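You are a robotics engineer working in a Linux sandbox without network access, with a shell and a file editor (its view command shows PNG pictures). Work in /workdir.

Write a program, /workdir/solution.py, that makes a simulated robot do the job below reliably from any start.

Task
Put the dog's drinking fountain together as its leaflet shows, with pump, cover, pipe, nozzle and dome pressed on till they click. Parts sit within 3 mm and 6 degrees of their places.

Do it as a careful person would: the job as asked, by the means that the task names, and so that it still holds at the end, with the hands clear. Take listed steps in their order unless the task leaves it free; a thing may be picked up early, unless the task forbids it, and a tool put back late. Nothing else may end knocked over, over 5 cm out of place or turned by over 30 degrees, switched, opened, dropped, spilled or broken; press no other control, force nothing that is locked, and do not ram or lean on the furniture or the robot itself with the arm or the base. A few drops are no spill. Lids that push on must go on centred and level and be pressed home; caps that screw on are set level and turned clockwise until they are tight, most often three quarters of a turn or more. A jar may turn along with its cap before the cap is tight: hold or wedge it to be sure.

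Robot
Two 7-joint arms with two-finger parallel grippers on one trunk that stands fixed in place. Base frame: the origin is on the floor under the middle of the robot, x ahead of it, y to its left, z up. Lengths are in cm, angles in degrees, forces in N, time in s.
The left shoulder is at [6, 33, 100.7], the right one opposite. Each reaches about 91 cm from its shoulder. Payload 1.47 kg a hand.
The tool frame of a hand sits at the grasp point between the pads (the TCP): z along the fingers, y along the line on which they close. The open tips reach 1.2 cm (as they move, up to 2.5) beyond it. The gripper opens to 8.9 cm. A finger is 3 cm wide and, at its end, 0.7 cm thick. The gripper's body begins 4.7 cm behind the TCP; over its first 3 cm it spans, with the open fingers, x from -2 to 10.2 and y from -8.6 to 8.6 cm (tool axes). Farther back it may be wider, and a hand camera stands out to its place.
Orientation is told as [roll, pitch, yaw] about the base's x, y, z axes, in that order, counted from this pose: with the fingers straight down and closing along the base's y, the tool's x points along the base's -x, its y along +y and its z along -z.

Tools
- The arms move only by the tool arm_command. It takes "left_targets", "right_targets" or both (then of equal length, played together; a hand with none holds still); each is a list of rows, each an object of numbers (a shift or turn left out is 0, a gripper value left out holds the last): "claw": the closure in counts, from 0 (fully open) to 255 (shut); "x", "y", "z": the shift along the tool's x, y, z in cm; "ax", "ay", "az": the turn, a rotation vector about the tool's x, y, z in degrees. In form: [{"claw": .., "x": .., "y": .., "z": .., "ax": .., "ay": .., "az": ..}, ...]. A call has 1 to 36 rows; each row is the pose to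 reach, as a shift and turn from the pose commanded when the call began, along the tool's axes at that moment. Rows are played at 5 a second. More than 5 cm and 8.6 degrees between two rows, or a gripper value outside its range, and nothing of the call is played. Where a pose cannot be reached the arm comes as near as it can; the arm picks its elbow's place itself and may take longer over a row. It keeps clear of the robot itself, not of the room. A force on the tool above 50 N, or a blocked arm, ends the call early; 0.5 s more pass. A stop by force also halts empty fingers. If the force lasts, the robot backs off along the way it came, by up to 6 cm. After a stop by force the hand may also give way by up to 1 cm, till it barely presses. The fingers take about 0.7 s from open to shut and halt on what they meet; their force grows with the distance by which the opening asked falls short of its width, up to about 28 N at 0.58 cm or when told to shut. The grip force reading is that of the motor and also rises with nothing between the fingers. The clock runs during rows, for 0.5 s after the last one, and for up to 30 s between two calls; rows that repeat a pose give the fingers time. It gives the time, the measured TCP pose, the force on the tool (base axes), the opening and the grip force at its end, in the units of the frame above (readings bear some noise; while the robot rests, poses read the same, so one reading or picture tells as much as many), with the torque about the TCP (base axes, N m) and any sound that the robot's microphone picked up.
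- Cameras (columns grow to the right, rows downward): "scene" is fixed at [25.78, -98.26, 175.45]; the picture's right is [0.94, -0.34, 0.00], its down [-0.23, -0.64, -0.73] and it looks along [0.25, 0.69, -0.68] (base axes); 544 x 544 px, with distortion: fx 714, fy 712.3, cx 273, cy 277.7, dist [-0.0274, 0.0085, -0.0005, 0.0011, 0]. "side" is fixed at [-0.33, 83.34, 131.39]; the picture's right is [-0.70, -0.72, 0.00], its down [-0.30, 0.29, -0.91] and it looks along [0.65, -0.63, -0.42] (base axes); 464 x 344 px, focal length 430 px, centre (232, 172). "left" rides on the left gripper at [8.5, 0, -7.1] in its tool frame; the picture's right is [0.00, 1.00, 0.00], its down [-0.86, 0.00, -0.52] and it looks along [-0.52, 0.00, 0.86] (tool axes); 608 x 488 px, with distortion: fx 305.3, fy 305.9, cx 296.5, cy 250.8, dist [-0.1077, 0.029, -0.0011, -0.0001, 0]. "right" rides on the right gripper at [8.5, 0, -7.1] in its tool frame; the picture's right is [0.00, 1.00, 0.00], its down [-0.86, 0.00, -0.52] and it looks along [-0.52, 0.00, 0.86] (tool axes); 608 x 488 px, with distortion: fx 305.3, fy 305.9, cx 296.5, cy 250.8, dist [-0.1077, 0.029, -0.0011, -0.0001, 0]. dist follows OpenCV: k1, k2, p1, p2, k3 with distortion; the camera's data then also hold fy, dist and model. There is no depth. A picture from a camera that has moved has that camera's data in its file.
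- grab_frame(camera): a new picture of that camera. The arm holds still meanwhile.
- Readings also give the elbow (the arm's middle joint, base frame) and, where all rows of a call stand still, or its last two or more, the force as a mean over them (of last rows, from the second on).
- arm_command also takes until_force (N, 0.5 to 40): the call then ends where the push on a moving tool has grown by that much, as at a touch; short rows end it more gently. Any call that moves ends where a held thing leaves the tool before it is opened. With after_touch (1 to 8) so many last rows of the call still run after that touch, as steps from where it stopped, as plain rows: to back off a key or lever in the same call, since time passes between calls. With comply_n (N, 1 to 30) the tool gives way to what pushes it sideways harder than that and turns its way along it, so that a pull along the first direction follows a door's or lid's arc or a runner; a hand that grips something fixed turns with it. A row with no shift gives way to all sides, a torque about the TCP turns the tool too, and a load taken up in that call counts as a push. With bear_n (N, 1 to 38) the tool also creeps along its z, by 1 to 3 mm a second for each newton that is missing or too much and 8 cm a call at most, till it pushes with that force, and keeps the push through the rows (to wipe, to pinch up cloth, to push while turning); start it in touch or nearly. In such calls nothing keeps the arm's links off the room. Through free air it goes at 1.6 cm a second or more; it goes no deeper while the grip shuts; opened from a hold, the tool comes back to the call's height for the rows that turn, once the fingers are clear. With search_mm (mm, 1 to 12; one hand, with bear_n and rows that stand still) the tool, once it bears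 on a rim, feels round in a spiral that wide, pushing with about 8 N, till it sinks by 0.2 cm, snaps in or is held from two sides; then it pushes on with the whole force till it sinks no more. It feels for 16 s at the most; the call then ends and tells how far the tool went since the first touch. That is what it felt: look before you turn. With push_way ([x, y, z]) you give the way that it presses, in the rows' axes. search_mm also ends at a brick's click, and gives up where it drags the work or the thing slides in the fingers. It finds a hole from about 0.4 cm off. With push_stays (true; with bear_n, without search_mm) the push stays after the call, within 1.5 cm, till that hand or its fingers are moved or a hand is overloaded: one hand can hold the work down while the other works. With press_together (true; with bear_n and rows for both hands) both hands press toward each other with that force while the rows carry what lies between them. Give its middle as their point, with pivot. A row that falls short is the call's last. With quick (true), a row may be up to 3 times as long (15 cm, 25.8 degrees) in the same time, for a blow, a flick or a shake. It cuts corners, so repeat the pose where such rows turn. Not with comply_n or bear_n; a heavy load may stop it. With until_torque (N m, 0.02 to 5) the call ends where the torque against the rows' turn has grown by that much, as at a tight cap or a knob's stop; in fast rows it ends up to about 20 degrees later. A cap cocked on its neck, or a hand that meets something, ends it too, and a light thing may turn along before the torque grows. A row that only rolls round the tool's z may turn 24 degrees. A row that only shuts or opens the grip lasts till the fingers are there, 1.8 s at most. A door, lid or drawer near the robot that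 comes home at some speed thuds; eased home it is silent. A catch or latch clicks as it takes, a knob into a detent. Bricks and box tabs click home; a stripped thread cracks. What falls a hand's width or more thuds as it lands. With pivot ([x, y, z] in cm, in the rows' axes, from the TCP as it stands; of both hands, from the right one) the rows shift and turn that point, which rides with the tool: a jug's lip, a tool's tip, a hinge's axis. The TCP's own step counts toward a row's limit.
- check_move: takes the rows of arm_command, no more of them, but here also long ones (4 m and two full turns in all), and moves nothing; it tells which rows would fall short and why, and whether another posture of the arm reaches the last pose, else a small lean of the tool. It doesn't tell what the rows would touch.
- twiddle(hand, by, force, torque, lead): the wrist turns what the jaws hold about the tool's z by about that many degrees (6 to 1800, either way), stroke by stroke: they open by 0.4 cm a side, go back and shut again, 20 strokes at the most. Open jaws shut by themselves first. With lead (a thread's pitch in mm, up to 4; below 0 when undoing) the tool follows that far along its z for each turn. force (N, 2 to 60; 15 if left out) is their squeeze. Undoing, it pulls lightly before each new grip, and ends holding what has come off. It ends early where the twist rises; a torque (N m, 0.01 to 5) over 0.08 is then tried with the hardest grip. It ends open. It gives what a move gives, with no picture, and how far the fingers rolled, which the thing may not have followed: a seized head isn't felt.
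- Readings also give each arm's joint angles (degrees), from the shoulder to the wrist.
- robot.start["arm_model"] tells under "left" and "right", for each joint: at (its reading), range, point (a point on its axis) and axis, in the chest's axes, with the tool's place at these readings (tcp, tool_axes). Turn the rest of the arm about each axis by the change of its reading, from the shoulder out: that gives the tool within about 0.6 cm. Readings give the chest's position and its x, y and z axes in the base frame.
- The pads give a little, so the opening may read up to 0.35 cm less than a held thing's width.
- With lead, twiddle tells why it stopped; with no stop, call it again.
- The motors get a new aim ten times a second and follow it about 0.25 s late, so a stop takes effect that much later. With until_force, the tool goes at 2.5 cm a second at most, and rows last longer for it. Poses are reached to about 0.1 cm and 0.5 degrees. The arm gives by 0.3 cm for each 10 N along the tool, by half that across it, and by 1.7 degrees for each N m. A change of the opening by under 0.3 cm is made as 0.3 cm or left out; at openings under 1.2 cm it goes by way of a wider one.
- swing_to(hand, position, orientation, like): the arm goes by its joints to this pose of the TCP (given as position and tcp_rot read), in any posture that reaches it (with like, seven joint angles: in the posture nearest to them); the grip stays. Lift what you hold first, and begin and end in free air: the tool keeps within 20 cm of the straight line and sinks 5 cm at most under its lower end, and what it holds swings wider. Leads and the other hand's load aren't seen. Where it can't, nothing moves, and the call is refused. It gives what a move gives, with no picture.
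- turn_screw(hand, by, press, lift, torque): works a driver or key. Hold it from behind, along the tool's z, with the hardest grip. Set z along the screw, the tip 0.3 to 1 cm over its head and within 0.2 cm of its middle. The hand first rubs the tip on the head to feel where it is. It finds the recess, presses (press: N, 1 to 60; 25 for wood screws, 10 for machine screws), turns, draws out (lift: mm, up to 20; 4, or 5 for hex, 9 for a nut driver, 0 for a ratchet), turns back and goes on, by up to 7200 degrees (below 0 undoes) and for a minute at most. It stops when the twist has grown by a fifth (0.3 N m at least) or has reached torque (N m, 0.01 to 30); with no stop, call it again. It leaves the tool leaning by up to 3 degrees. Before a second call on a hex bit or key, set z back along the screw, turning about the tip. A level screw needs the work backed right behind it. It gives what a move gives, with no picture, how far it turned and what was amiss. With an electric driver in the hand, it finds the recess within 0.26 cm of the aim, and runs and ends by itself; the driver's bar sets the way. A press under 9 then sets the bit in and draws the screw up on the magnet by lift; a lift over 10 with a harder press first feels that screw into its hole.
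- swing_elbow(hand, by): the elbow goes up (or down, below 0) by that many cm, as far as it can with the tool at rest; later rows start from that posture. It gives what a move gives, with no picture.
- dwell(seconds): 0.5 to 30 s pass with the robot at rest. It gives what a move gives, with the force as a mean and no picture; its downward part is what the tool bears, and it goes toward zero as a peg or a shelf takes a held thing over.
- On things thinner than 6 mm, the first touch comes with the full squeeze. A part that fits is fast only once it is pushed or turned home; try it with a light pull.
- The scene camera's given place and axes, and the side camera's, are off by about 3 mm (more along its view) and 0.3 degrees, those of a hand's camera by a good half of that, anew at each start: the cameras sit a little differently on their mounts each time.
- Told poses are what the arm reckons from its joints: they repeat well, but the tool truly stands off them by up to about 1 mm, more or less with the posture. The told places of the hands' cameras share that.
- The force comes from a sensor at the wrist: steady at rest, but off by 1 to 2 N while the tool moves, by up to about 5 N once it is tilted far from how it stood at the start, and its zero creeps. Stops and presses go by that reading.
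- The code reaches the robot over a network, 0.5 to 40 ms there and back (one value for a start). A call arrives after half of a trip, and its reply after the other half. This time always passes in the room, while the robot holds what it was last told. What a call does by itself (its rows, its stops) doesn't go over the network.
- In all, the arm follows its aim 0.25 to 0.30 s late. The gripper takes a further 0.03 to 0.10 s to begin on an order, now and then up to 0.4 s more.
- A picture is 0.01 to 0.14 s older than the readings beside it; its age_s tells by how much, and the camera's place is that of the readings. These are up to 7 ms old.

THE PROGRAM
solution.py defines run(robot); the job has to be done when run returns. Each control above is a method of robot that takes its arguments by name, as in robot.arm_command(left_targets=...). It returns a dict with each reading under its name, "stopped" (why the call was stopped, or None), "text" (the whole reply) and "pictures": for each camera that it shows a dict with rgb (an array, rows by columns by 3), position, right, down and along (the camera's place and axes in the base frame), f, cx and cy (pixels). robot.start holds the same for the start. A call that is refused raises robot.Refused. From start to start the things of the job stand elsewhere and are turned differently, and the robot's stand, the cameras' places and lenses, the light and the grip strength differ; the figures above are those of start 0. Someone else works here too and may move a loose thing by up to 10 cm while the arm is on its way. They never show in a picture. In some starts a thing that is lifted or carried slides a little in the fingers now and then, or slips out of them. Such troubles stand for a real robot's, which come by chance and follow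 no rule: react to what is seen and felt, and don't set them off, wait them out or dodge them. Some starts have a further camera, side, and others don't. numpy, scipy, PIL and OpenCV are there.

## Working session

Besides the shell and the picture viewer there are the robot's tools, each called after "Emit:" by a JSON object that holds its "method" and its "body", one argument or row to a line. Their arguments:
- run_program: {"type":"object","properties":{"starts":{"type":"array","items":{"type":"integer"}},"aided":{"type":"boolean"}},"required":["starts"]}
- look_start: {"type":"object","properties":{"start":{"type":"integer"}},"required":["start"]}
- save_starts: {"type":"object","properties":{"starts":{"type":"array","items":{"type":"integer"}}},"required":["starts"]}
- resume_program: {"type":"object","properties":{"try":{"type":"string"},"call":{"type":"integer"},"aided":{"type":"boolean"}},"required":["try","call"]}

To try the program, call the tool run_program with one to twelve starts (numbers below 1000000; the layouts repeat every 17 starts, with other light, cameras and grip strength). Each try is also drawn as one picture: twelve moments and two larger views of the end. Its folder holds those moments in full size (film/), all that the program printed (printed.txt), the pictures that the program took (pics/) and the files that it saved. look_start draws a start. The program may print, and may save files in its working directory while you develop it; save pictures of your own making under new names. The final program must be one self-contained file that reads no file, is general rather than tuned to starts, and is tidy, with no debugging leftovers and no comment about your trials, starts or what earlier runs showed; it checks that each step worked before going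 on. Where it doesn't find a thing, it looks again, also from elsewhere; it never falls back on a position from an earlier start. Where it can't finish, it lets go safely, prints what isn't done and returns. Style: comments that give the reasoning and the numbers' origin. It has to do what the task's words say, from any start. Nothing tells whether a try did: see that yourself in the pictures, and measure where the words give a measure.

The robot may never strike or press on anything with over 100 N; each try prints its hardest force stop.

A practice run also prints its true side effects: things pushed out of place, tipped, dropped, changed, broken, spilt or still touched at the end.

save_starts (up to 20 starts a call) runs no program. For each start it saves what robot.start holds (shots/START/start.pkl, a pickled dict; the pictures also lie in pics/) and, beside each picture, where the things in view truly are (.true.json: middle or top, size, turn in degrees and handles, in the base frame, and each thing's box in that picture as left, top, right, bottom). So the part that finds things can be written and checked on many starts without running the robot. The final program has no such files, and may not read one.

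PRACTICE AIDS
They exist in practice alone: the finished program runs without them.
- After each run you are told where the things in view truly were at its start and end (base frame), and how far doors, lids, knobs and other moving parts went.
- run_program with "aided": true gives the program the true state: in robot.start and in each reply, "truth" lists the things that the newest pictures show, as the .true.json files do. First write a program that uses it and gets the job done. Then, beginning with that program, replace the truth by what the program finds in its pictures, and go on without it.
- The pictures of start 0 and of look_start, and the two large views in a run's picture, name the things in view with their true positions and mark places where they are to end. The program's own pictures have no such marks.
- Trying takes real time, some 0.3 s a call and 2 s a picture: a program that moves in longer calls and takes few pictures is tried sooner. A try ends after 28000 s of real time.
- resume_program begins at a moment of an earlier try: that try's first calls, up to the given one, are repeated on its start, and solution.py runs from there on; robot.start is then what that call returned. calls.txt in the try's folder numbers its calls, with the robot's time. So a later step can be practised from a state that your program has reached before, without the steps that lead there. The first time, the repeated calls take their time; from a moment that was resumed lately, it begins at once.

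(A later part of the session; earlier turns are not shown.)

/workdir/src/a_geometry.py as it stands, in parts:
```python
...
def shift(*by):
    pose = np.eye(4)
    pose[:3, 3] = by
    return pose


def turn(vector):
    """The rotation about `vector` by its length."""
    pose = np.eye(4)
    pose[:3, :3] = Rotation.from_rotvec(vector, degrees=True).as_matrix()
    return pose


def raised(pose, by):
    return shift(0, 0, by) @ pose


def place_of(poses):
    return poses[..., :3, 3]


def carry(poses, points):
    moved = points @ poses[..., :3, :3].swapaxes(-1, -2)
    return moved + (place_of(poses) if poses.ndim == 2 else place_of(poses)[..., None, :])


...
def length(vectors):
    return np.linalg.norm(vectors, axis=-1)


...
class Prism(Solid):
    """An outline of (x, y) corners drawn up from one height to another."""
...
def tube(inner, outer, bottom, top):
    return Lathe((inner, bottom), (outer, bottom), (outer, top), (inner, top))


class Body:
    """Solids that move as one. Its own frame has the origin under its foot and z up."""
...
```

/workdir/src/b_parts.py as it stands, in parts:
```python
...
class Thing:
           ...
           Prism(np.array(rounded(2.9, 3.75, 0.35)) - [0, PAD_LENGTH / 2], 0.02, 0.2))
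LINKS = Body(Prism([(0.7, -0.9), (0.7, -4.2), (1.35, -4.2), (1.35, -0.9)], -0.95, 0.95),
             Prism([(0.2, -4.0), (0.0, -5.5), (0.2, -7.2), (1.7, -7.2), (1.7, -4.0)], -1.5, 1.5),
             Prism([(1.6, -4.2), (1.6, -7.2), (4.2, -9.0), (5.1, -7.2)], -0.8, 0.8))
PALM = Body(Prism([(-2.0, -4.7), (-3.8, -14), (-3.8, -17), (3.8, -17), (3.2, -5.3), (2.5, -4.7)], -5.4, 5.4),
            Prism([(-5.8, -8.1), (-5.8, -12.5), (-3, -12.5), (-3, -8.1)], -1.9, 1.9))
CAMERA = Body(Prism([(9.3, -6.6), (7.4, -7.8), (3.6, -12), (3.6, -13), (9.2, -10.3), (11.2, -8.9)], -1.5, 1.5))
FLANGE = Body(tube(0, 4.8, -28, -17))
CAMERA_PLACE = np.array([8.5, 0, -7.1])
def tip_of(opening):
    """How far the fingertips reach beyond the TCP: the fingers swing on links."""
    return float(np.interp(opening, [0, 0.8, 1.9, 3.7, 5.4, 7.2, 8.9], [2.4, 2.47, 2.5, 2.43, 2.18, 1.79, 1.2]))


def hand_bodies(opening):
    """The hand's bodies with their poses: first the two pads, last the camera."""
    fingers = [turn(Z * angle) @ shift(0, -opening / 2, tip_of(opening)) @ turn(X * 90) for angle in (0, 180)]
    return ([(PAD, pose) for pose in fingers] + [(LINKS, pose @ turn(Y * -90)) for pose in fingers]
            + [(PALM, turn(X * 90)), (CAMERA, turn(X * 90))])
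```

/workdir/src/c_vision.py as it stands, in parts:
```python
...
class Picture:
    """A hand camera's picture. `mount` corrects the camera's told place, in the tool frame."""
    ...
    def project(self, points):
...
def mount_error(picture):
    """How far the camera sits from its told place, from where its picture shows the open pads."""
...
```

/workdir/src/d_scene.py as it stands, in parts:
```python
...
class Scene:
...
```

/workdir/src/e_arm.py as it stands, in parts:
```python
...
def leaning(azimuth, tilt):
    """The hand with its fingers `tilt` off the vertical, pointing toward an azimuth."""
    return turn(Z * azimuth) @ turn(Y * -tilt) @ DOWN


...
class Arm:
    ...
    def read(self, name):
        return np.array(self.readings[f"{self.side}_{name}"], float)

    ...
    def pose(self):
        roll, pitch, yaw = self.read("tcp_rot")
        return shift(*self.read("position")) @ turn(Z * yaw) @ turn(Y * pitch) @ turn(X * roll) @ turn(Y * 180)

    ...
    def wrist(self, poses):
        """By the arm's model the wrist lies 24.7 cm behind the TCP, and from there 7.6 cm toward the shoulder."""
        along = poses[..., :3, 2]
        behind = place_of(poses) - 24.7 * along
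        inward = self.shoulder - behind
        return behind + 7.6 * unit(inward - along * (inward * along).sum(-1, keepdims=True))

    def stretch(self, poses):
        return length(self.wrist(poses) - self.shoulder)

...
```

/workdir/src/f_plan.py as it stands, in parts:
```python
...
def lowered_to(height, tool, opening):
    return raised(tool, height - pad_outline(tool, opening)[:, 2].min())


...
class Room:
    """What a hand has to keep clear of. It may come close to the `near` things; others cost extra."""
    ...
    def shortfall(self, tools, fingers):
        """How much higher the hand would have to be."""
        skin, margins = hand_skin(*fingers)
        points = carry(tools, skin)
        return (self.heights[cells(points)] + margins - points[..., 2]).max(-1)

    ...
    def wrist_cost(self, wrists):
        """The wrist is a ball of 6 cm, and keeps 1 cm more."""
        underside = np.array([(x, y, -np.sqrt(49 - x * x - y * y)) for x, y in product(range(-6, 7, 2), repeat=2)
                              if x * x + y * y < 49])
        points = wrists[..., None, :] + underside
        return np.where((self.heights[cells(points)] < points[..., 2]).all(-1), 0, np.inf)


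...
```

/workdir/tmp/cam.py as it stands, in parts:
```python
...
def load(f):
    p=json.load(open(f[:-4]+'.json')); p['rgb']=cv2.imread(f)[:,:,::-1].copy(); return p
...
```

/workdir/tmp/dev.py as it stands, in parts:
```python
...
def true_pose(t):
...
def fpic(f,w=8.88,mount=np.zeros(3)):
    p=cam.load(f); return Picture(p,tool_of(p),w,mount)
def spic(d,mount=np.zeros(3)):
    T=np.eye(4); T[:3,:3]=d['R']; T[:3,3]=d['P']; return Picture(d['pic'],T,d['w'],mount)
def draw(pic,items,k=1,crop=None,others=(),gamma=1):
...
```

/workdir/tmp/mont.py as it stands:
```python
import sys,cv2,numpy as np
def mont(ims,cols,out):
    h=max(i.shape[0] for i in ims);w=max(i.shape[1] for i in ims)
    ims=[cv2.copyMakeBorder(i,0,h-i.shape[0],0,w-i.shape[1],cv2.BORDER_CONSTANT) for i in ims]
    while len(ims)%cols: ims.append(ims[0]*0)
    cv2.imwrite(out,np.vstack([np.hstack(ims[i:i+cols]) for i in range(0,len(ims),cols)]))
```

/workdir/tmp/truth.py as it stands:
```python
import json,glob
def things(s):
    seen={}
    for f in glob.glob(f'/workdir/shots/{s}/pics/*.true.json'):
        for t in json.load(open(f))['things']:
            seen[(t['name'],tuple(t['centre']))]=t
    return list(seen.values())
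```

View /workdir/tmp/o.png

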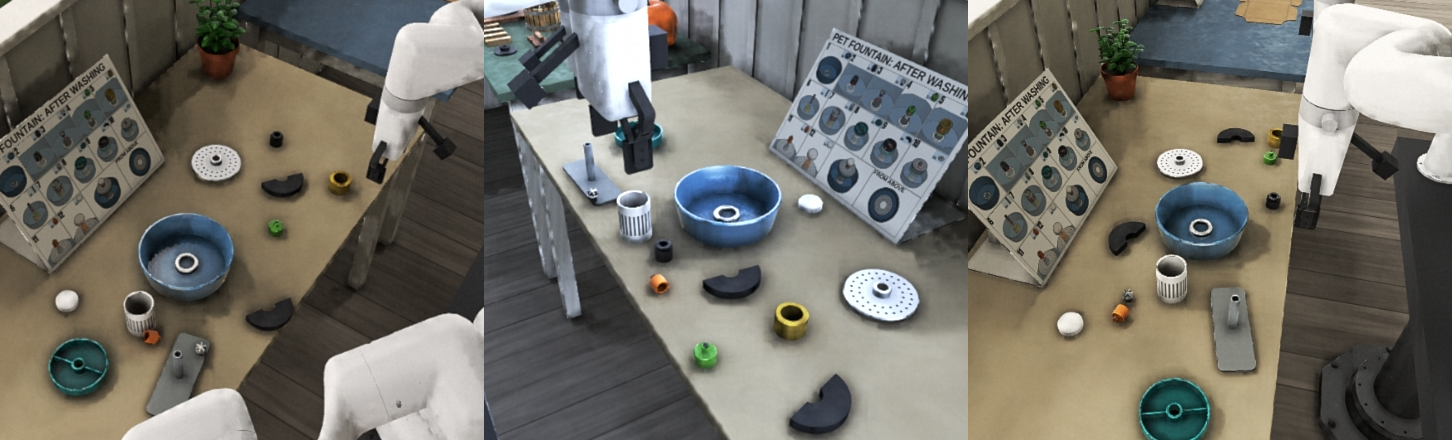

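```bash
cd /workdir; cat > tmp/t13.py <<'E'
from dev import *
s=13
D=pickle.load(open(f'shots/{s}/start.pkl','rb')); arms=[Arm(None,h,D) for h in ('left','right')]; sc=Scene(74.)
T={t['name']:t for t in things(s)}
b=Thing(BASIN,true_pose(T['fountain basin'])); d=Thing(DOME,true_pose(T['splash dome'])); print(b.middle,d.middle)
sc.bare[(GRID[...,0]>42)&(GRID[...,0]<110)&(abs(GRID[...,1])<72)]=True
sc.loose=[d]
for full in (0,1):
  sc.stack=[b]+[Thing(k,raised(b.pose,k.seat)) for k in ORDER[:-1] if full]
  room=Room(sc,[d]); a=arms[1]
  for tilt in range(30,66,5):
    o=f'{tilt}: '
    for az in range(10,65,5):
        t=d.pose@turn(Z*-T['splash dome']['yaw'])@lowered_to(.25,turn(Z*az)@shift(.9,0,0)@leaning(0,tilt)@shift(0,0,-tip_of(4.8)),4.8)
        o+=f"{az}:{a.stretch(t):.1f}/{room.shortfall(t,(4.8,1.5)):.1f}{'w' if room.wrist_cost(a.wrist(t)) else ' '} "
    print(o)
E
python tmp/t13.py
```

```text
[68.5  -1.3  77.15] [85.7 -5.8 75. ]
30: 10:65.5/-0.0  15:65.4/-0.0  20:65.4/-0.0  25:65.4/0.5  30:65.6/0.5  35:65.8/0.5  40:66.1/0.9  45:66.5/0.9  50:67.0/0.9  55:67.6/0.9  60:68.2/0.9  
35: 10:64.1/0.8  15:64.0/0.8  20:63.9/0.9  25:64.0/1.3  30:64.2/1.3  35:64.4/1.3  40:64.8/1.3  45:65.2/1.1  50:65.8/1.2  55:66.4/1.1  60:67.1/1.1  
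40: 10:62.9/1.7  15:62.8/1.7  20:62.7/1.7  25:62.8/1.7  30:63.0/1.7  35:63.2/1.7  40:63.6/1.9  45:64.1/1.9  50:64.7/1.9  55:65.4/1.9  60:66.2/1.4  
45: 10:62.0/2.5  15:61.8/2.5  20:61.8/2.5  25:61.9/2.4  30:62.0/2.2  35:62.3/2.2  40:62.7/2.2  45:63.2/2.2  50:63.8/2.2  55:64.5/2.2  60:65.4/1.8  
50: 10:61.3/3.5  15:61.2/3.5  20:61.2/3.5  25:61.2/3.4  30:61.4/3.4  35:61.6/2.7  40:61.9/2.7  45:62.4/2.7  50:63.1/2.5  55:63.8/2.5  60:64.8/2.1  
55: 10:60.9/4.4w 15:60.9/4.4w 20:60.8/4.4w 25:60.9/4.3w 30:60.9/3.8w 35:61.1/3.2  40:61.4/3.2  45:61.9/3.2  50:62.5/2.9  55:63.3/2.9  60:64.3/2.5  
60: 10:60.8/5.3w 15:60.8/5.3w 20:60.8/5.3w 25:60.8/5.3w 30:60.8/4.8w 35:60.8/3.7  40:61.1/3.7  45:61.5/3.7  50:62.1/3.2  55:62.9/3.2  60:63.9/3.0  
65: 10:60.8/6.3w 15:61.0/6.3w 20:61.1/6.3w 25:60.9/6.2w 30:60.8/5.9w 35:60.7/4.3w 40:60.9/4.2  45:61.3/4.2  50:61.9/3.7  55:62.7/3.7  60:63.8/3.4  
30: 10:65.5/-0.0  15:65.4/-0.0  20:65.4/-0.0  25:65.4/0.5  30:65.6/0.5  35:65.8/0.5  40:66.1/0.9  45:66.5/0.9  50:67.0/0.9  55:67.6/0.9  60:68.2/0.9  
35: 10:64.1/0.8  15:64.0/0.8  20:63.9/0.9  25:64.0/1.3  30:64.2/1.3  35:64.4/1.3  40:64.8/1.3  45:65.2/1.1  50:65.8/1.2  55:66.4/1.1  60:67.1/1.1  
40: 10:62.9/2.4  15:62.8/2.4  20:62.7/2.2  25:62.8/1.7  30:63.0/1.7  35:63.2/1.7  40:63.6/1.9  45:64.1/1.9  50:64.7/1.9  55:65.4/1.9  60:66.2/1.4  
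45: 10:62.0/4.0  15:61.8/3.8  20:61.8/3.8  25:61.9/3.2  30:62.0/2.2  35:62.3/2.2  40:62.7/2.2  45:63.2/2.2  50:63.8/2.2  55:64.5/2.2  60:65.4/1.8  
50: 10:61.3/6.8  15:61.2/4.9  20:61.2/4.9  25:61.2/4.3  30:61.4/3.4  35:61.6/2.7  40:61.9/2.7  45:62.4/2.7  50:63.1/2.5  55:63.8/2.5  60:64.8/2.1  
55: 10:60.9/7.3w 15:60.9/6.2w 20:60.8/6.2w 25:60.9/5.7w 30:60.9/3.8w 35:61.1/3.2  40:61.4/3.2  45:61.9/3.2  50:62.5/2.9  55:63.3/2.9  60:64.3/2.5  
60: 10:60.8/8.4w 15:60.8/7.0w 20:60.8/7.0w 25:60.8/6.8w 30:60.8/4.8w 35:60.8/3.7  40:61.1/3.7  45:61.5/3.7  50:62.1/3.2  55:62.9/3.2  60:63.9/3.0  
65: 10:60.8/10.2w 15:61.0/8.0w 20:61.1/8.0w 25:60.9/7.8w 30:60.8/5.9w 35:60.7/4.3w 40:60.9/4.2  45:61.3/4.2  50:61.9/3.7  55:62.7/3.7  60:63.8/3.4  
```

```bash
cd /workdir; cat > tmp/t14.py <<'E'
from dev import *
ims=[]
for s,c in ((13,'scene'),(14,'scene'),(0,'side'),(3,'scene'),(7,'side'),(9,'side'),(1,'side'),(2,'scene')):
    D=pickle.load(open(f'shots/{s}/start.pkl','rb'))
    if c not in D['pictures']: continue
    for h in ('left','right'):
        a=Arm(None,h,D); p=Picture(D['pictures'][c],shift(0,0,-500),8.88,np.zeros(3))
        u=p.project(carry(a.pose,np.array([0,0,-8.])))
        if not ((u>50)&(u<p.size-50)).all(): continue
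        k=round(length(p.eye-place_of(a.pose))/p.focal[0]*11,1)
        ims.append(draw(p,[(b,a.pose@q) for b,q in hand_bodies(8.88)+[(FLANGE,np.eye(4))]],k,(carry(a.pose,np.array([0,0,-11.])),190)))
print(len(ims)); mont(ims[:8],4,'tmp/o.png')
E
python tmp/t14.py
```

```text
14
```

View /workdir/tmp/o.png

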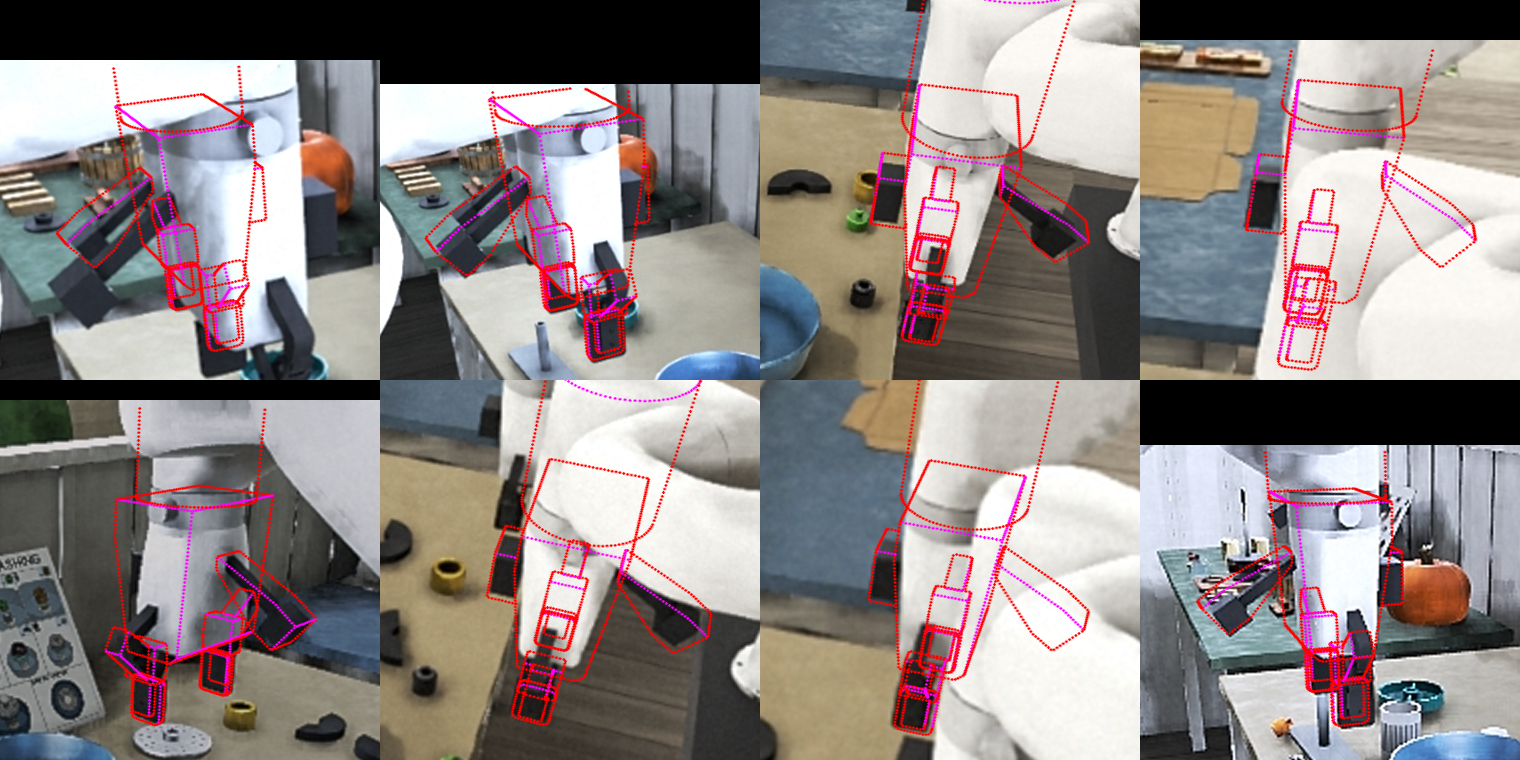

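```bash
cd /workdir; python - <<'E'
p='/workdir/src/b_parts.py'; s=open(p).read()
a=s.index("LINKS = Body("); b=s.index("CAMERA = Body(")
s=s[:a]+'''LINKS = Body(Prism([(0.7, -0.9), (0.7, -4.2), (1.35, -4.2), (1.35, -0.9)], -0.95, 0.95),
             Prism([(0.2, -4.0), (0.0, -5.5), (0.2, -7.2), (1.7, -7.2), (1.7, -4.0)], -1.5, 1.5),
             Prism([(1.6, -4.2), (1.6, -7.2), (3.2, -8.8), (4.2, -7.9), (4.2, -6.7)], -0.8, 0.8))
PALM = Body(Prism([(-1.9, -4.7), (-2.0, -7.7), (-3.8, -14), (-3.8, -17), (3.8, -17), (3.8, -14), (2.4, -4.7)], -3.8, 3.8),
            Prism([(-1.7, -4.7), (-1.9, -12), (2.4, -12), (2.1, -4.7)], -5.3, 5.3),
            Prism([(-5.8, -8.1), (-5.8, -12.5), (-3, -12.5), (-3, -8.1)], -1.9, 1.9))
'''+s[b:]
s=s.replace("tube(0, 4.8, -28, -17)","tube(0, 4.5, -28, -17)")
open(p,'w').write(s)
E
cat > tmp/t15.py <<'E'
from dev import *
D=pickle.load(open(f'runs/010_start7/shots.pkl','rb'))
ims=[]
p=spic(D[0],mount_error(spic(D[0]))); ps=[p]
import re
for f,w in (('runs/009_start8/pics/287_right.png',4.7),('runs/009_start8/pics/305_right.png',4.48)):
    ps.append(fpic(f,w))
for p in ps:
    h=p.hand; p.hand=[]; ims.append(draw(p,h,1,gamma=.6))
mont(ims,3,'tmp/o.png')
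E
python tmp/t15.py; python tmp/t13.py | tail -8 | head -4
```

```text
30: 10:65.5/-0.0  15:65.4/-0.0  20:65.4/-0.0  25:65.4/-0.0  30:65.6/-0.0  35:65.8/-0.0  40:66.1/-0.0  45:66.5/1.2  50:67.0/1.0  55:67.6/1.0  60:68.2/1.0  
35: 10:64.1/0.8  15:64.0/0.8  20:63.9/0.8  25:64.0/0.7  30:64.2/0.6  35:64.4/1.3  40:64.8/1.4  45:65.2/1.4  50:65.8/1.4  55:66.4/1.4  60:67.1/1.3  
40: 10:62.9/1.7  15:62.8/1.7  20:62.7/1.7  25:62.8/1.5  30:63.0/1.5  35:63.2/1.7  40:63.6/1.7  45:64.1/1.7  50:64.7/1.7  55:65.4/1.7  60:66.2/1.5  
45: 10:62.0/3.9  15:61.8/2.5  20:61.8/2.5  25:61.9/2.4  30:62.0/2.0  35:62.3/2.0  40:62.7/2.0  45:63.2/2.0  50:63.8/2.0  55:64.5/2.0  60:65.4/2.0  
```

```bash
cd /workdir; wc -l src/*; cat src/a_geometry.py src/b_parts.py
```

```text
  247 src/a_geometry.py
  118 src/b_parts.py
  200 src/c_vision.py
  219 src/d_scene.py
  153 src/e_arm.py
  242 src/f_plan.py
 1179 total
from dataclasses import dataclass
from functools import cache
from itertools import product

import cv2
import numpy as np
from scipy import ndimage
from scipy.spatial.transform import Rotation

# ---------------------------------------------------------------------------------------------
# Poses are 4 x 4 matrices in the base frame; lengths are in cm and angles in degrees.
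# ---------------------------------------------------------------------------------------------

X, Y, Z = np.eye(3)


def shift(*by):
    pose = np.eye(4)
    pose[:3, 3] = by
    return pose


def turn(vector):
    """The rotation about `vector` by its length."""
    pose = np.eye(4)
    pose[:3, :3] = Rotation.from_rotvec(vector, degrees=True).as_matrix()
    return pose


def raised(pose, by):
    return shift(0, 0, by) @ pose


def place_of(poses):
    return poses[..., :3, 3]


def carry(poses, points):
    moved = points @ poses[..., :3, :3].swapaxes(-1, -2)
    return moved + (place_of(poses) if poses.ndim == 2 else place_of(poses)[..., None, :])


def inverse(pose):
    return np.linalg.inv(pose)


def rotation_of(pose):
    return Rotation.from_matrix(pose[:3, :3]).as_rotvec(degrees=True)


def length(vectors):
    return np.linalg.norm(vectors, axis=-1)


def unit(vectors):
    return vectors / np.maximum(length(vectors), 1e-9)[..., None]


def apart(a, b):
    """The level distance between two places."""
    return length(np.asarray(a)[..., :2] - np.asarray(b)[..., :2])


def gap(a, b):
    """The distance and the angle between two poses."""
    return np.array([length(place_of(a) - place_of(b)), length(rotation_of(inverse(a) @ b))])


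def bearing(vectors):
    return np.degrees(np.arctan2(vectors[..., 1], vectors[..., 0]))


def heading(angle):
    return np.array([np.cos(np.radians(angle)), np.sin(np.radians(angle)), 0.0])


def wrap(angle, period=360):
    return (angle + period / 2) % period - period / 2


def angle_between(a, b):
    return np.degrees(np.arccos(np.clip(unit(a) @ unit(b), -1, 1)))


def tipping(a, b):
    """The smallest rotation that takes direction a to direction b."""
    return turn(unit(np.cross(a, b)) * angle_between(a, b))


def arc(radius, first, last, count):
    return [tuple(radius * heading(a)[:2]) for a in np.linspace(first, last, count)]


def rounded(width, depth, radius):
    """The outline of a rectangle about the origin, with rounded corners."""
    inner = np.array([width, depth]) / 2 - radius
    return [tuple(inner * np.sign(heading(a + 45)[:2]) + point)
            for a in range(0, 360, 90) for point in arc(radius, a, a + 90, 4)]


# ---------------------------------------------------------------------------------------------
# Solids. Each tells what lies inside it, which edges an eye sees on it, and points of its skin.
# ---------------------------------------------------------------------------------------------

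class Outline:
    """A counter-clockwise polygon from which a solid is swept."""
    CELL = 0.02

    def __init__(self, corners):
        self.corners = np.array(corners, float)
        self.sides = np.roll(self.corners, -1, 0) - self.corners
        self.normals = unit(self.sides)[:, ::-1] * [1, -1]
        before, after = unit(np.roll(self.sides, 1, 0)), unit(self.sides)
        self.bends = np.degrees(np.arctan2(before[:, 0] * after[:, 1] - before[:, 1] * after[:, 0],
                                           (before * after).sum(1)))
        self.origin = self.corners.min(0) - 5 * self.CELL
        cells = np.round((self.corners - self.origin) / self.CELL).astype(np.int32)
        filled = cv2.fillPoly(np.zeros(cells.max(0)[::-1] + 5, np.uint8), [cells], 1)
        # Shrunk a little, so that a line of sight may graze the solid.
        self.filled = cv2.erode(filled, np.ones((5, 5), np.uint8)) > 0

    def holds(self, a, b):
        rows, columns = self.filled.shape
        return self.filled[np.clip(((b - self.origin[1]) / self.CELL + 0.5).astype(int), 0, rows - 1),
                           np.clip(((a - self.origin[0]) / self.CELL + 0.5).astype(int), 0, columns - 1)]

    def walk(self, step):
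        """Points along the outline, and the side that each lies on."""
        counts = np.ceil(length(self.sides) / step).astype(int)
        side = np.repeat(np.arange(len(counts)), counts)
        share = np.concatenate([(np.arange(n) + 0.5) / n for n in counts])
        return self.corners[side] + share[:, None] * self.sides[side], side


class Solid:
    """Its ridges are rows of: point, direction, and the normals of the two faces that meet."""
    STEP = 0.3

    def edges(self, eye):
        """Points and directions of the edges that face the eye, and which are contours."""
        points, directions, first, second = self.ridges.transpose(1, 0, 2)
        facing = [((eye - points) * normals).sum(1) > 0 for normals in (first, second)]
        contour = facing[0] != facing[1]
        shown = contour | facing[0] & ((first * second).sum(1) < 0.7)
        return points[shown], directions[shown], contour[shown]


class Lathe(Solid):
    """An outline of (radius, height) corners swept round the z axis."""

    def __init__(self, *corners):
        self.outline = outline = Outline(corners)
        self.ridges = np.concatenate([
            np.stack([self.ring(corner, radius), self.ring(None, radius),
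                      self.ring(outline.normals[k - 1], radius), self.ring(outline.normals[k], radius)], 1)
            for k, corner in enumerate(outline.corners) for radius in corner[:1]
            if radius > 0 and outline.bends[k] > 0])
        points, side = outline.walk(self.STEP)
        self.skin, self.normals = (
            np.concatenate([self.ring(v, r) for v, r in zip(vectors, points[:, 0]) if r > 0])
            for vectors in (points, outline.normals[side]))
        steep = (outline.normals[side, 0] > 0.1) & (points[:, 0] > 0)
        self.walls = points[steep], unit(outline.sides)[side[steep]], outline.normals[side[steep]]

    def ring(self, vector, radius):
        """A (radial, upward) vector, or the tangent, at even steps round a circle."""
        count = max(24, int(2 * np.pi * radius / self.STEP))
        angles = np.arange(count) * 2 * np.pi / count
        return self.swept((1, 0), angles + np.pi / 2) if vector is None else self.swept(vector, angles)

    @staticmethod
    def swept(vector, angles):
        radial, upward = np.transpose(vector)
        return np.stack([radial * np.cos(angles), radial * np.sin(angles), upward + 0 * angles], 1)

    def holds(self, points):
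        return self.outline.holds(np.hypot(points[..., 0], points[..., 1]), points[..., 2])

    def edges(self, eye):
        """Adds the lines along which the sight grazes the round walls."""
        points, sides, normals = self.walls
        cosine = (points[:, 0] - normals[:, 1] / normals[:, 0] * (eye[2] - points[:, 1])) / (length(eye[:2]) + 1e-6)
        grazed = np.abs(cosine) < 1
        found = [super().edges(eye)]
        for sign in (-1, 1):
            angles = np.radians(bearing(eye)) + sign * np.arccos(cosine[grazed])
            found.append((self.swept(points[grazed], angles), self.swept(sides[grazed], angles), grazed[grazed]))
        return tuple(np.concatenate(column) for column in zip(*found))


class Prism(Solid):
    """An outline of (x, y) corners drawn up from one height to another."""

    def __init__(self, corners, bottom, top):
        self.outline = outline = Outline(corners)
        self.bottom, self.top = bottom, top
        points, side = outline.walk(self.STEP)
        normals, directions = (np.c_[v, np.zeros(len(v))] for v in (outline.normals, unit(outline.sides)))
        heights = np.arange(bottom + self.STEP / 2, top, self.STEP)
        grid = np.mgrid[tuple(slice(low + self.STEP / 2, high, self.STEP) for low, high in
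                              zip(outline.corners.min(0), outline.corners.max(0)))].reshape(2, -1).T
        ends = ((bottom, -Z), (top, Z))
        self.ridges = np.array(
            [[(*p, z), directions[k], normals[k], up] for z, up in ends for p, k in zip(points, side)]
            + [[(*outline.corners[k], z), Z, normals[k - 1], normals[k]]
               for k in np.flatnonzero(outline.bends > 0) for z in heights])
        self.skin, self.normals = np.array(
            [[(*p, z), up] for z, up in ends for p in grid[outline.holds(*grid.T)]]
            + [[(*p, z), normals[k]] for z in heights for p, k in zip(points, side)]).transpose(1, 0, 2)

    def holds(self, points):
        return (self.outline.holds(points[..., 0], points[..., 1])
                & (points[..., 2] > self.bottom + 0.04) & (points[..., 2] < self.top - 0.04))


def tube(inner, outer, bottom, top):
    return Lathe((inner, bottom), (outer, bottom), (outer, top), (inner, top))


class Body:
    """Solids that move as one. Its own frame has the origin under its foot and z up."""

    def __init__(self, *solids):
        self.solids = solids
        # Shuffled, so that the first few points stand for all.
        skin = np.concatenate([np.c_[solid.skin, solid.normals] for solid in solids])
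        self.skin, self.normals = np.hsplit(np.random.default_rng(0).permutation(skin), 2)
        self.corners = np.concatenate([s.ridges[:, 0] for s in solids])
        self.height = self.corners[:, 2].max()
        self.radius = length(self.corners[:, :2]).max()
        self.middle = (self.corners.min(0) + self.corners.max(0)) / 2
        self.reach = length(self.corners - self.middle).max()

    def edges(self, eye):
        return tuple(np.concatenate(column) for column in zip(*(s.edges(eye) for s in self.solids)))

    def hides(self, points, eye):
        """Which points the body hides from the eye: the sight lines are followed through it."""
        ways = unit(eye - points)
        nearest = ((self.middle - points) * ways).sum(1)
        passing = (length(points + nearest[:, None] * ways - self.middle) < self.reach) & (nearest > -self.reach)
        steps = np.maximum(nearest[passing, None] + np.arange(-self.reach, self.reach, 0.15), 0.1)
        samples = points[passing, None] + steps[..., None] * ways[passing, None]
        hidden = np.zeros(len(points), bool)
        for solid in self.solids:
            hidden[passing] |= solid.holds(samples).any(1)
        return hidden


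# ---------------------------------------------------------------------------------------------
# The fountain's parts. All sizes are those of the product, as measured on the parts themselves.
# ---------------------------------------------------------------------------------------------

@dataclass(frozen=True, eq=False)
class Kind:
    name: str
    colour: str
    body: Body
    seat: float = 0.0       # height of its foot over the basin's foot when it is in place
    entry: float = 0.0      # how far it travels along what guides it before it is home
    drop: float = 0.0       # how much of that it may slide by itself, where the hand has no room to follow
    clicks: bool = False
    wall: tuple = ()        # the round wall that the fingers take: radius, bottom and top
    face: tuple = ()        # where the fingertips press it home: their opening, and the point between them
    repeat: int = 0         # it looks the same after this turn about its axis; 0 for round things
    reversible: bool = False
    leans: tuple = ()       # the angles of its axis from the vertical when it rests on its side
    clarity: float = 1.0    # how well its edges show, against those of a plain ring


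def bar(first, last, width, angle, bottom, top):
    """A thin upright wall along a radius."""
    along, across = heading(angle)[:2], heading(angle + 90)[:2] * width / 2
    return Prism([first * along - across, last * along - across, last * along + across, first * along + across],
                 bottom, top)


BASIN = Kind("basin", "blue", Body(
    Lathe((0, 0), (9.0, 0), (10.35, 6.3), (9.9, 6.3), (8.6, 0.6), (0, 0.6)), tube(1.75, 2.6, 0.3, 1.6)))
STAND_TOP = 0.8
STAND = Kind("peg stand", "pale", Body(
    Prism(rounded(19, 7, 1.0), 0, STAND_TOP), Lathe((0, 0.4), (0.5, 0.4), (0.5, 3.8), (0, 3.8))), repeat=180)
PUMP = Kind("pump", "black", Body(
    Lathe((0, 0), (1.7, 0), (1.7, 2.5), (1.4, 2.5), (1.4, 3.2), (0.78, 3.2), (0.78, 1.5), (0, 1.5))),
    seat=0.6, entry=1.0, clicks=True, wall=(1.7, 0, 2.5), face=(1.4, 3.2 * Z), leans=(90,))
IMPELLER = Kind("impeller", "pale", Body(
    Lathe((0, 0), (0.7, 0), (0.7, 1.7), (1.1, 1.7), (1.1, 1.9), (0, 1.9)),
    *(bar(-1.1, 1.1, 0.15, angle, 1.8, 2.5) for angle in (0, 60, 120))),
    seat=2.2, entry=1.6, wall=(1.1, 1.2, 2.5), face=(0, 2.5 * Z), repeat=60, leans=(77, 90), clarity=0.5)
COVER = Kind("pump cover", "green", Body(
    Lathe((1.45, 0), (1.7, 0), (1.7, 2.0), (0.6, 2.0), (0.6, 3.2), (0.36, 3.2), (0.36, 1.7), (1.45, 1.7))),
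    seat=3.2, entry=0.6, clicks=True, wall=(1.7, 0, 2.0), face=(0, 3.2 * Z), leans=(90, 132), clarity=0.85)
FOAM = Kind("foam sleeve", "yellow", Body(tube(1.75, 2.6, 0, 3.4)),
            seat=1.6, entry=3.6, wall=(2.6, 0, 3.4), face=(3.9, 3.4 * Z), reversible=True, leans=(90,))
PIPE = Kind("riser pipe", "pale", Body(tube(0.6, 0.9, 0, 8.6)),
            seat=5.2, entry=1.2, clicks=True, wall=(0.9, 0, 8.6), face=(0, 8.6 * Z), reversible=True, leans=(90,),
            clarity=0.85)
TOWER = Kind("slotted tower", "pale", Body(tube(2.7, 3.0, 0, 8.0)),
             seat=0.6, entry=4.4, drop=0.7, wall=(3.0, 0, 8.0), face=(5.0, 8.0 * Z), reversible=True, leans=(90,))
HOLDER = Kind("filter holder", "teal", Body(
    Lathe((0.95, 0.8), (2.3, 0.8), (2.3, 0), (2.6, 0), (2.6, 0.8), (5.8, 0.8), (5.8, 3.0), (5.52, 3.0),
          (5.52, 1.1), (1.33, 1.1), (1.33, 3.0), (0.95, 3.0)),
    bar(1.15, 5.65, 0.3, 0, 0.95, 2.8), bar(1.15, 5.65, 0.3, 180, 0.95, 2.8)),
    seat=7.8, entry=5.2, wall=(1.33, 1.1, 3.0), face=(3.6, 1.1 * Z), repeat=180)
FILTER = Kind("charcoal filter", "black", Body(
    Prism(arc(5.4, 3.2, 176.8, 19) + arc(1.6, 169.2, 10.8, 7), 0, 1.7)),
    seat=8.9, entry=1.9, drop=1.55, face=(0, 3.2 * Y + 1.7 * Z), repeat=360, reversible=True)
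PLATE = Kind("steel plate", "pale", Body(
    Lathe((0.95, 0.8), (5.9, 0.8), (5.9, 0), (6.2, 0), (6.2, 1.1), (1.5, 1.1), (1.5, 2.4), (0.95, 2.4))),
    seat=10.0, entry=3.0, wall=(1.5, 1.1, 2.4), face=(4.0, 1.1 * Z))
NOZZLE = Kind("nozzle", "orange", Body(
    Lathe((0.93, 0), (1.3, 0), (1.3, 2.2), (0.6, 2.2), (0.6, 3.2), (0.3, 3.2), (0.3, 1.2), (0.93, 1.2))),
    seat=12.6, entry=1.2, clicks=True, wall=(1.3, 0, 2.2), face=(0, 3.2 * Z), leans=(90, 125), clarity=0.75)
DOME = Kind("dome", "pale", Body(
    Lathe((0.63, 0), (2.4, 0), (2.4, 1.0), (2.25, 1.4), (1.8, 1.75), (1.0, 2.0), (0, 2.1), (0, 1.1), (0.63, 1.1))),
    seat=14.8, entry=1.0, clicks=True, wall=(2.4, 0, 1.0), face=(0, 2.1 * Z))

# The leaflet's steps 2 to 12; step 1 is the basin, which already stands on the table.
ORDER = (PUMP, IMPELLER, COVER, FOAM, PIPE, TOWER, HOLDER, FILTER, FILTER, PLATE, NOZZLE, DOME)


@dataclass(eq=False)
class Thing:
    kind: Kind
    pose: np.ndarray
    score: float = 0.0

    @property
    def middle(self):
        return carry(self.pose, self.kind.body.middle)

    @property
    def axis(self):
        return self.pose[:3, 2]


# ---------------------------------------------------------------------------------------------
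# The hand, in its tool frame; outlines as measured on the gripper.
# ---------------------------------------------------------------------------------------------

WIDEST = 8.88
PAD_WIDTH, PAD_LENGTH, PAD_CORNER = 3.1, 4.0, 0.5
PAD = Body(Prism(np.array(rounded(PAD_WIDTH, PAD_LENGTH, PAD_CORNER)) - [0, PAD_LENGTH / 2], 0.2, 0.72),
           Prism(np.array(rounded(2.9, 3.75, 0.35)) - [0, PAD_LENGTH / 2], 0.02, 0.2))
LINKS = Body(Prism([(0.7, -0.9), (0.7, -4.2), (1.35, -4.2), (1.35, -0.9)], -0.95, 0.95),
             Prism([(0.2, -4.0), (0.0, -5.5), (0.2, -7.2), (1.7, -7.2), (1.7, -4.0)], -1.5, 1.5),
             Prism([(1.6, -4.2), (1.6, -7.2), (3.2, -8.8), (4.2, -7.9), (4.2, -6.7)], -0.8, 0.8))
PALM = Body(Prism([(-1.9, -4.7), (-2.0, -7.7), (-3.8, -14), (-3.8, -17), (3.8, -17), (3.8, -14), (2.4, -4.7)], -3.8, 3.8),
            Prism([(-1.7, -4.7), (-1.9, -12), (2.4, -12), (2.1, -4.7)], -5.3, 5.3),
            Prism([(-5.8, -8.1), (-5.8, -12.5), (-3, -12.5), (-3, -8.1)], -1.9, 1.9))
CAMERA = Body(Prism([(9.3, -6.6), (7.4, -7.8), (3.6, -12), (3.6, -13), (9.2, -10.3), (11.2, -8.9)], -1.5, 1.5))
FLANGE = Body(tube(0, 4.5, -28, -17))
CAMERA_PLACE = np.array([8.5, 0, -7.1])


def tip_of(opening):
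    """How far the fingertips reach beyond the TCP: the fingers swing on links."""
    return float(np.interp(opening, [0, 0.8, 1.9, 3.7, 5.4, 7.2, 8.9], [2.4, 2.47, 2.5, 2.43, 2.18, 1.79, 1.2]))


def hand_bodies(opening):
    """The hand's bodies with their poses: first the two pads, last the camera."""
    fingers = [turn(Z * angle) @ shift(0, -opening / 2, tip_of(opening)) @ turn(X * 90) for angle in (0, 180)]
    return ([(PAD, pose) for pose in fingers] + [(LINKS, pose @ turn(Y * -90)) for pose in fingers]
            + [(PALM, turn(X * 90)), (CAMERA, turn(X * 90))])
```

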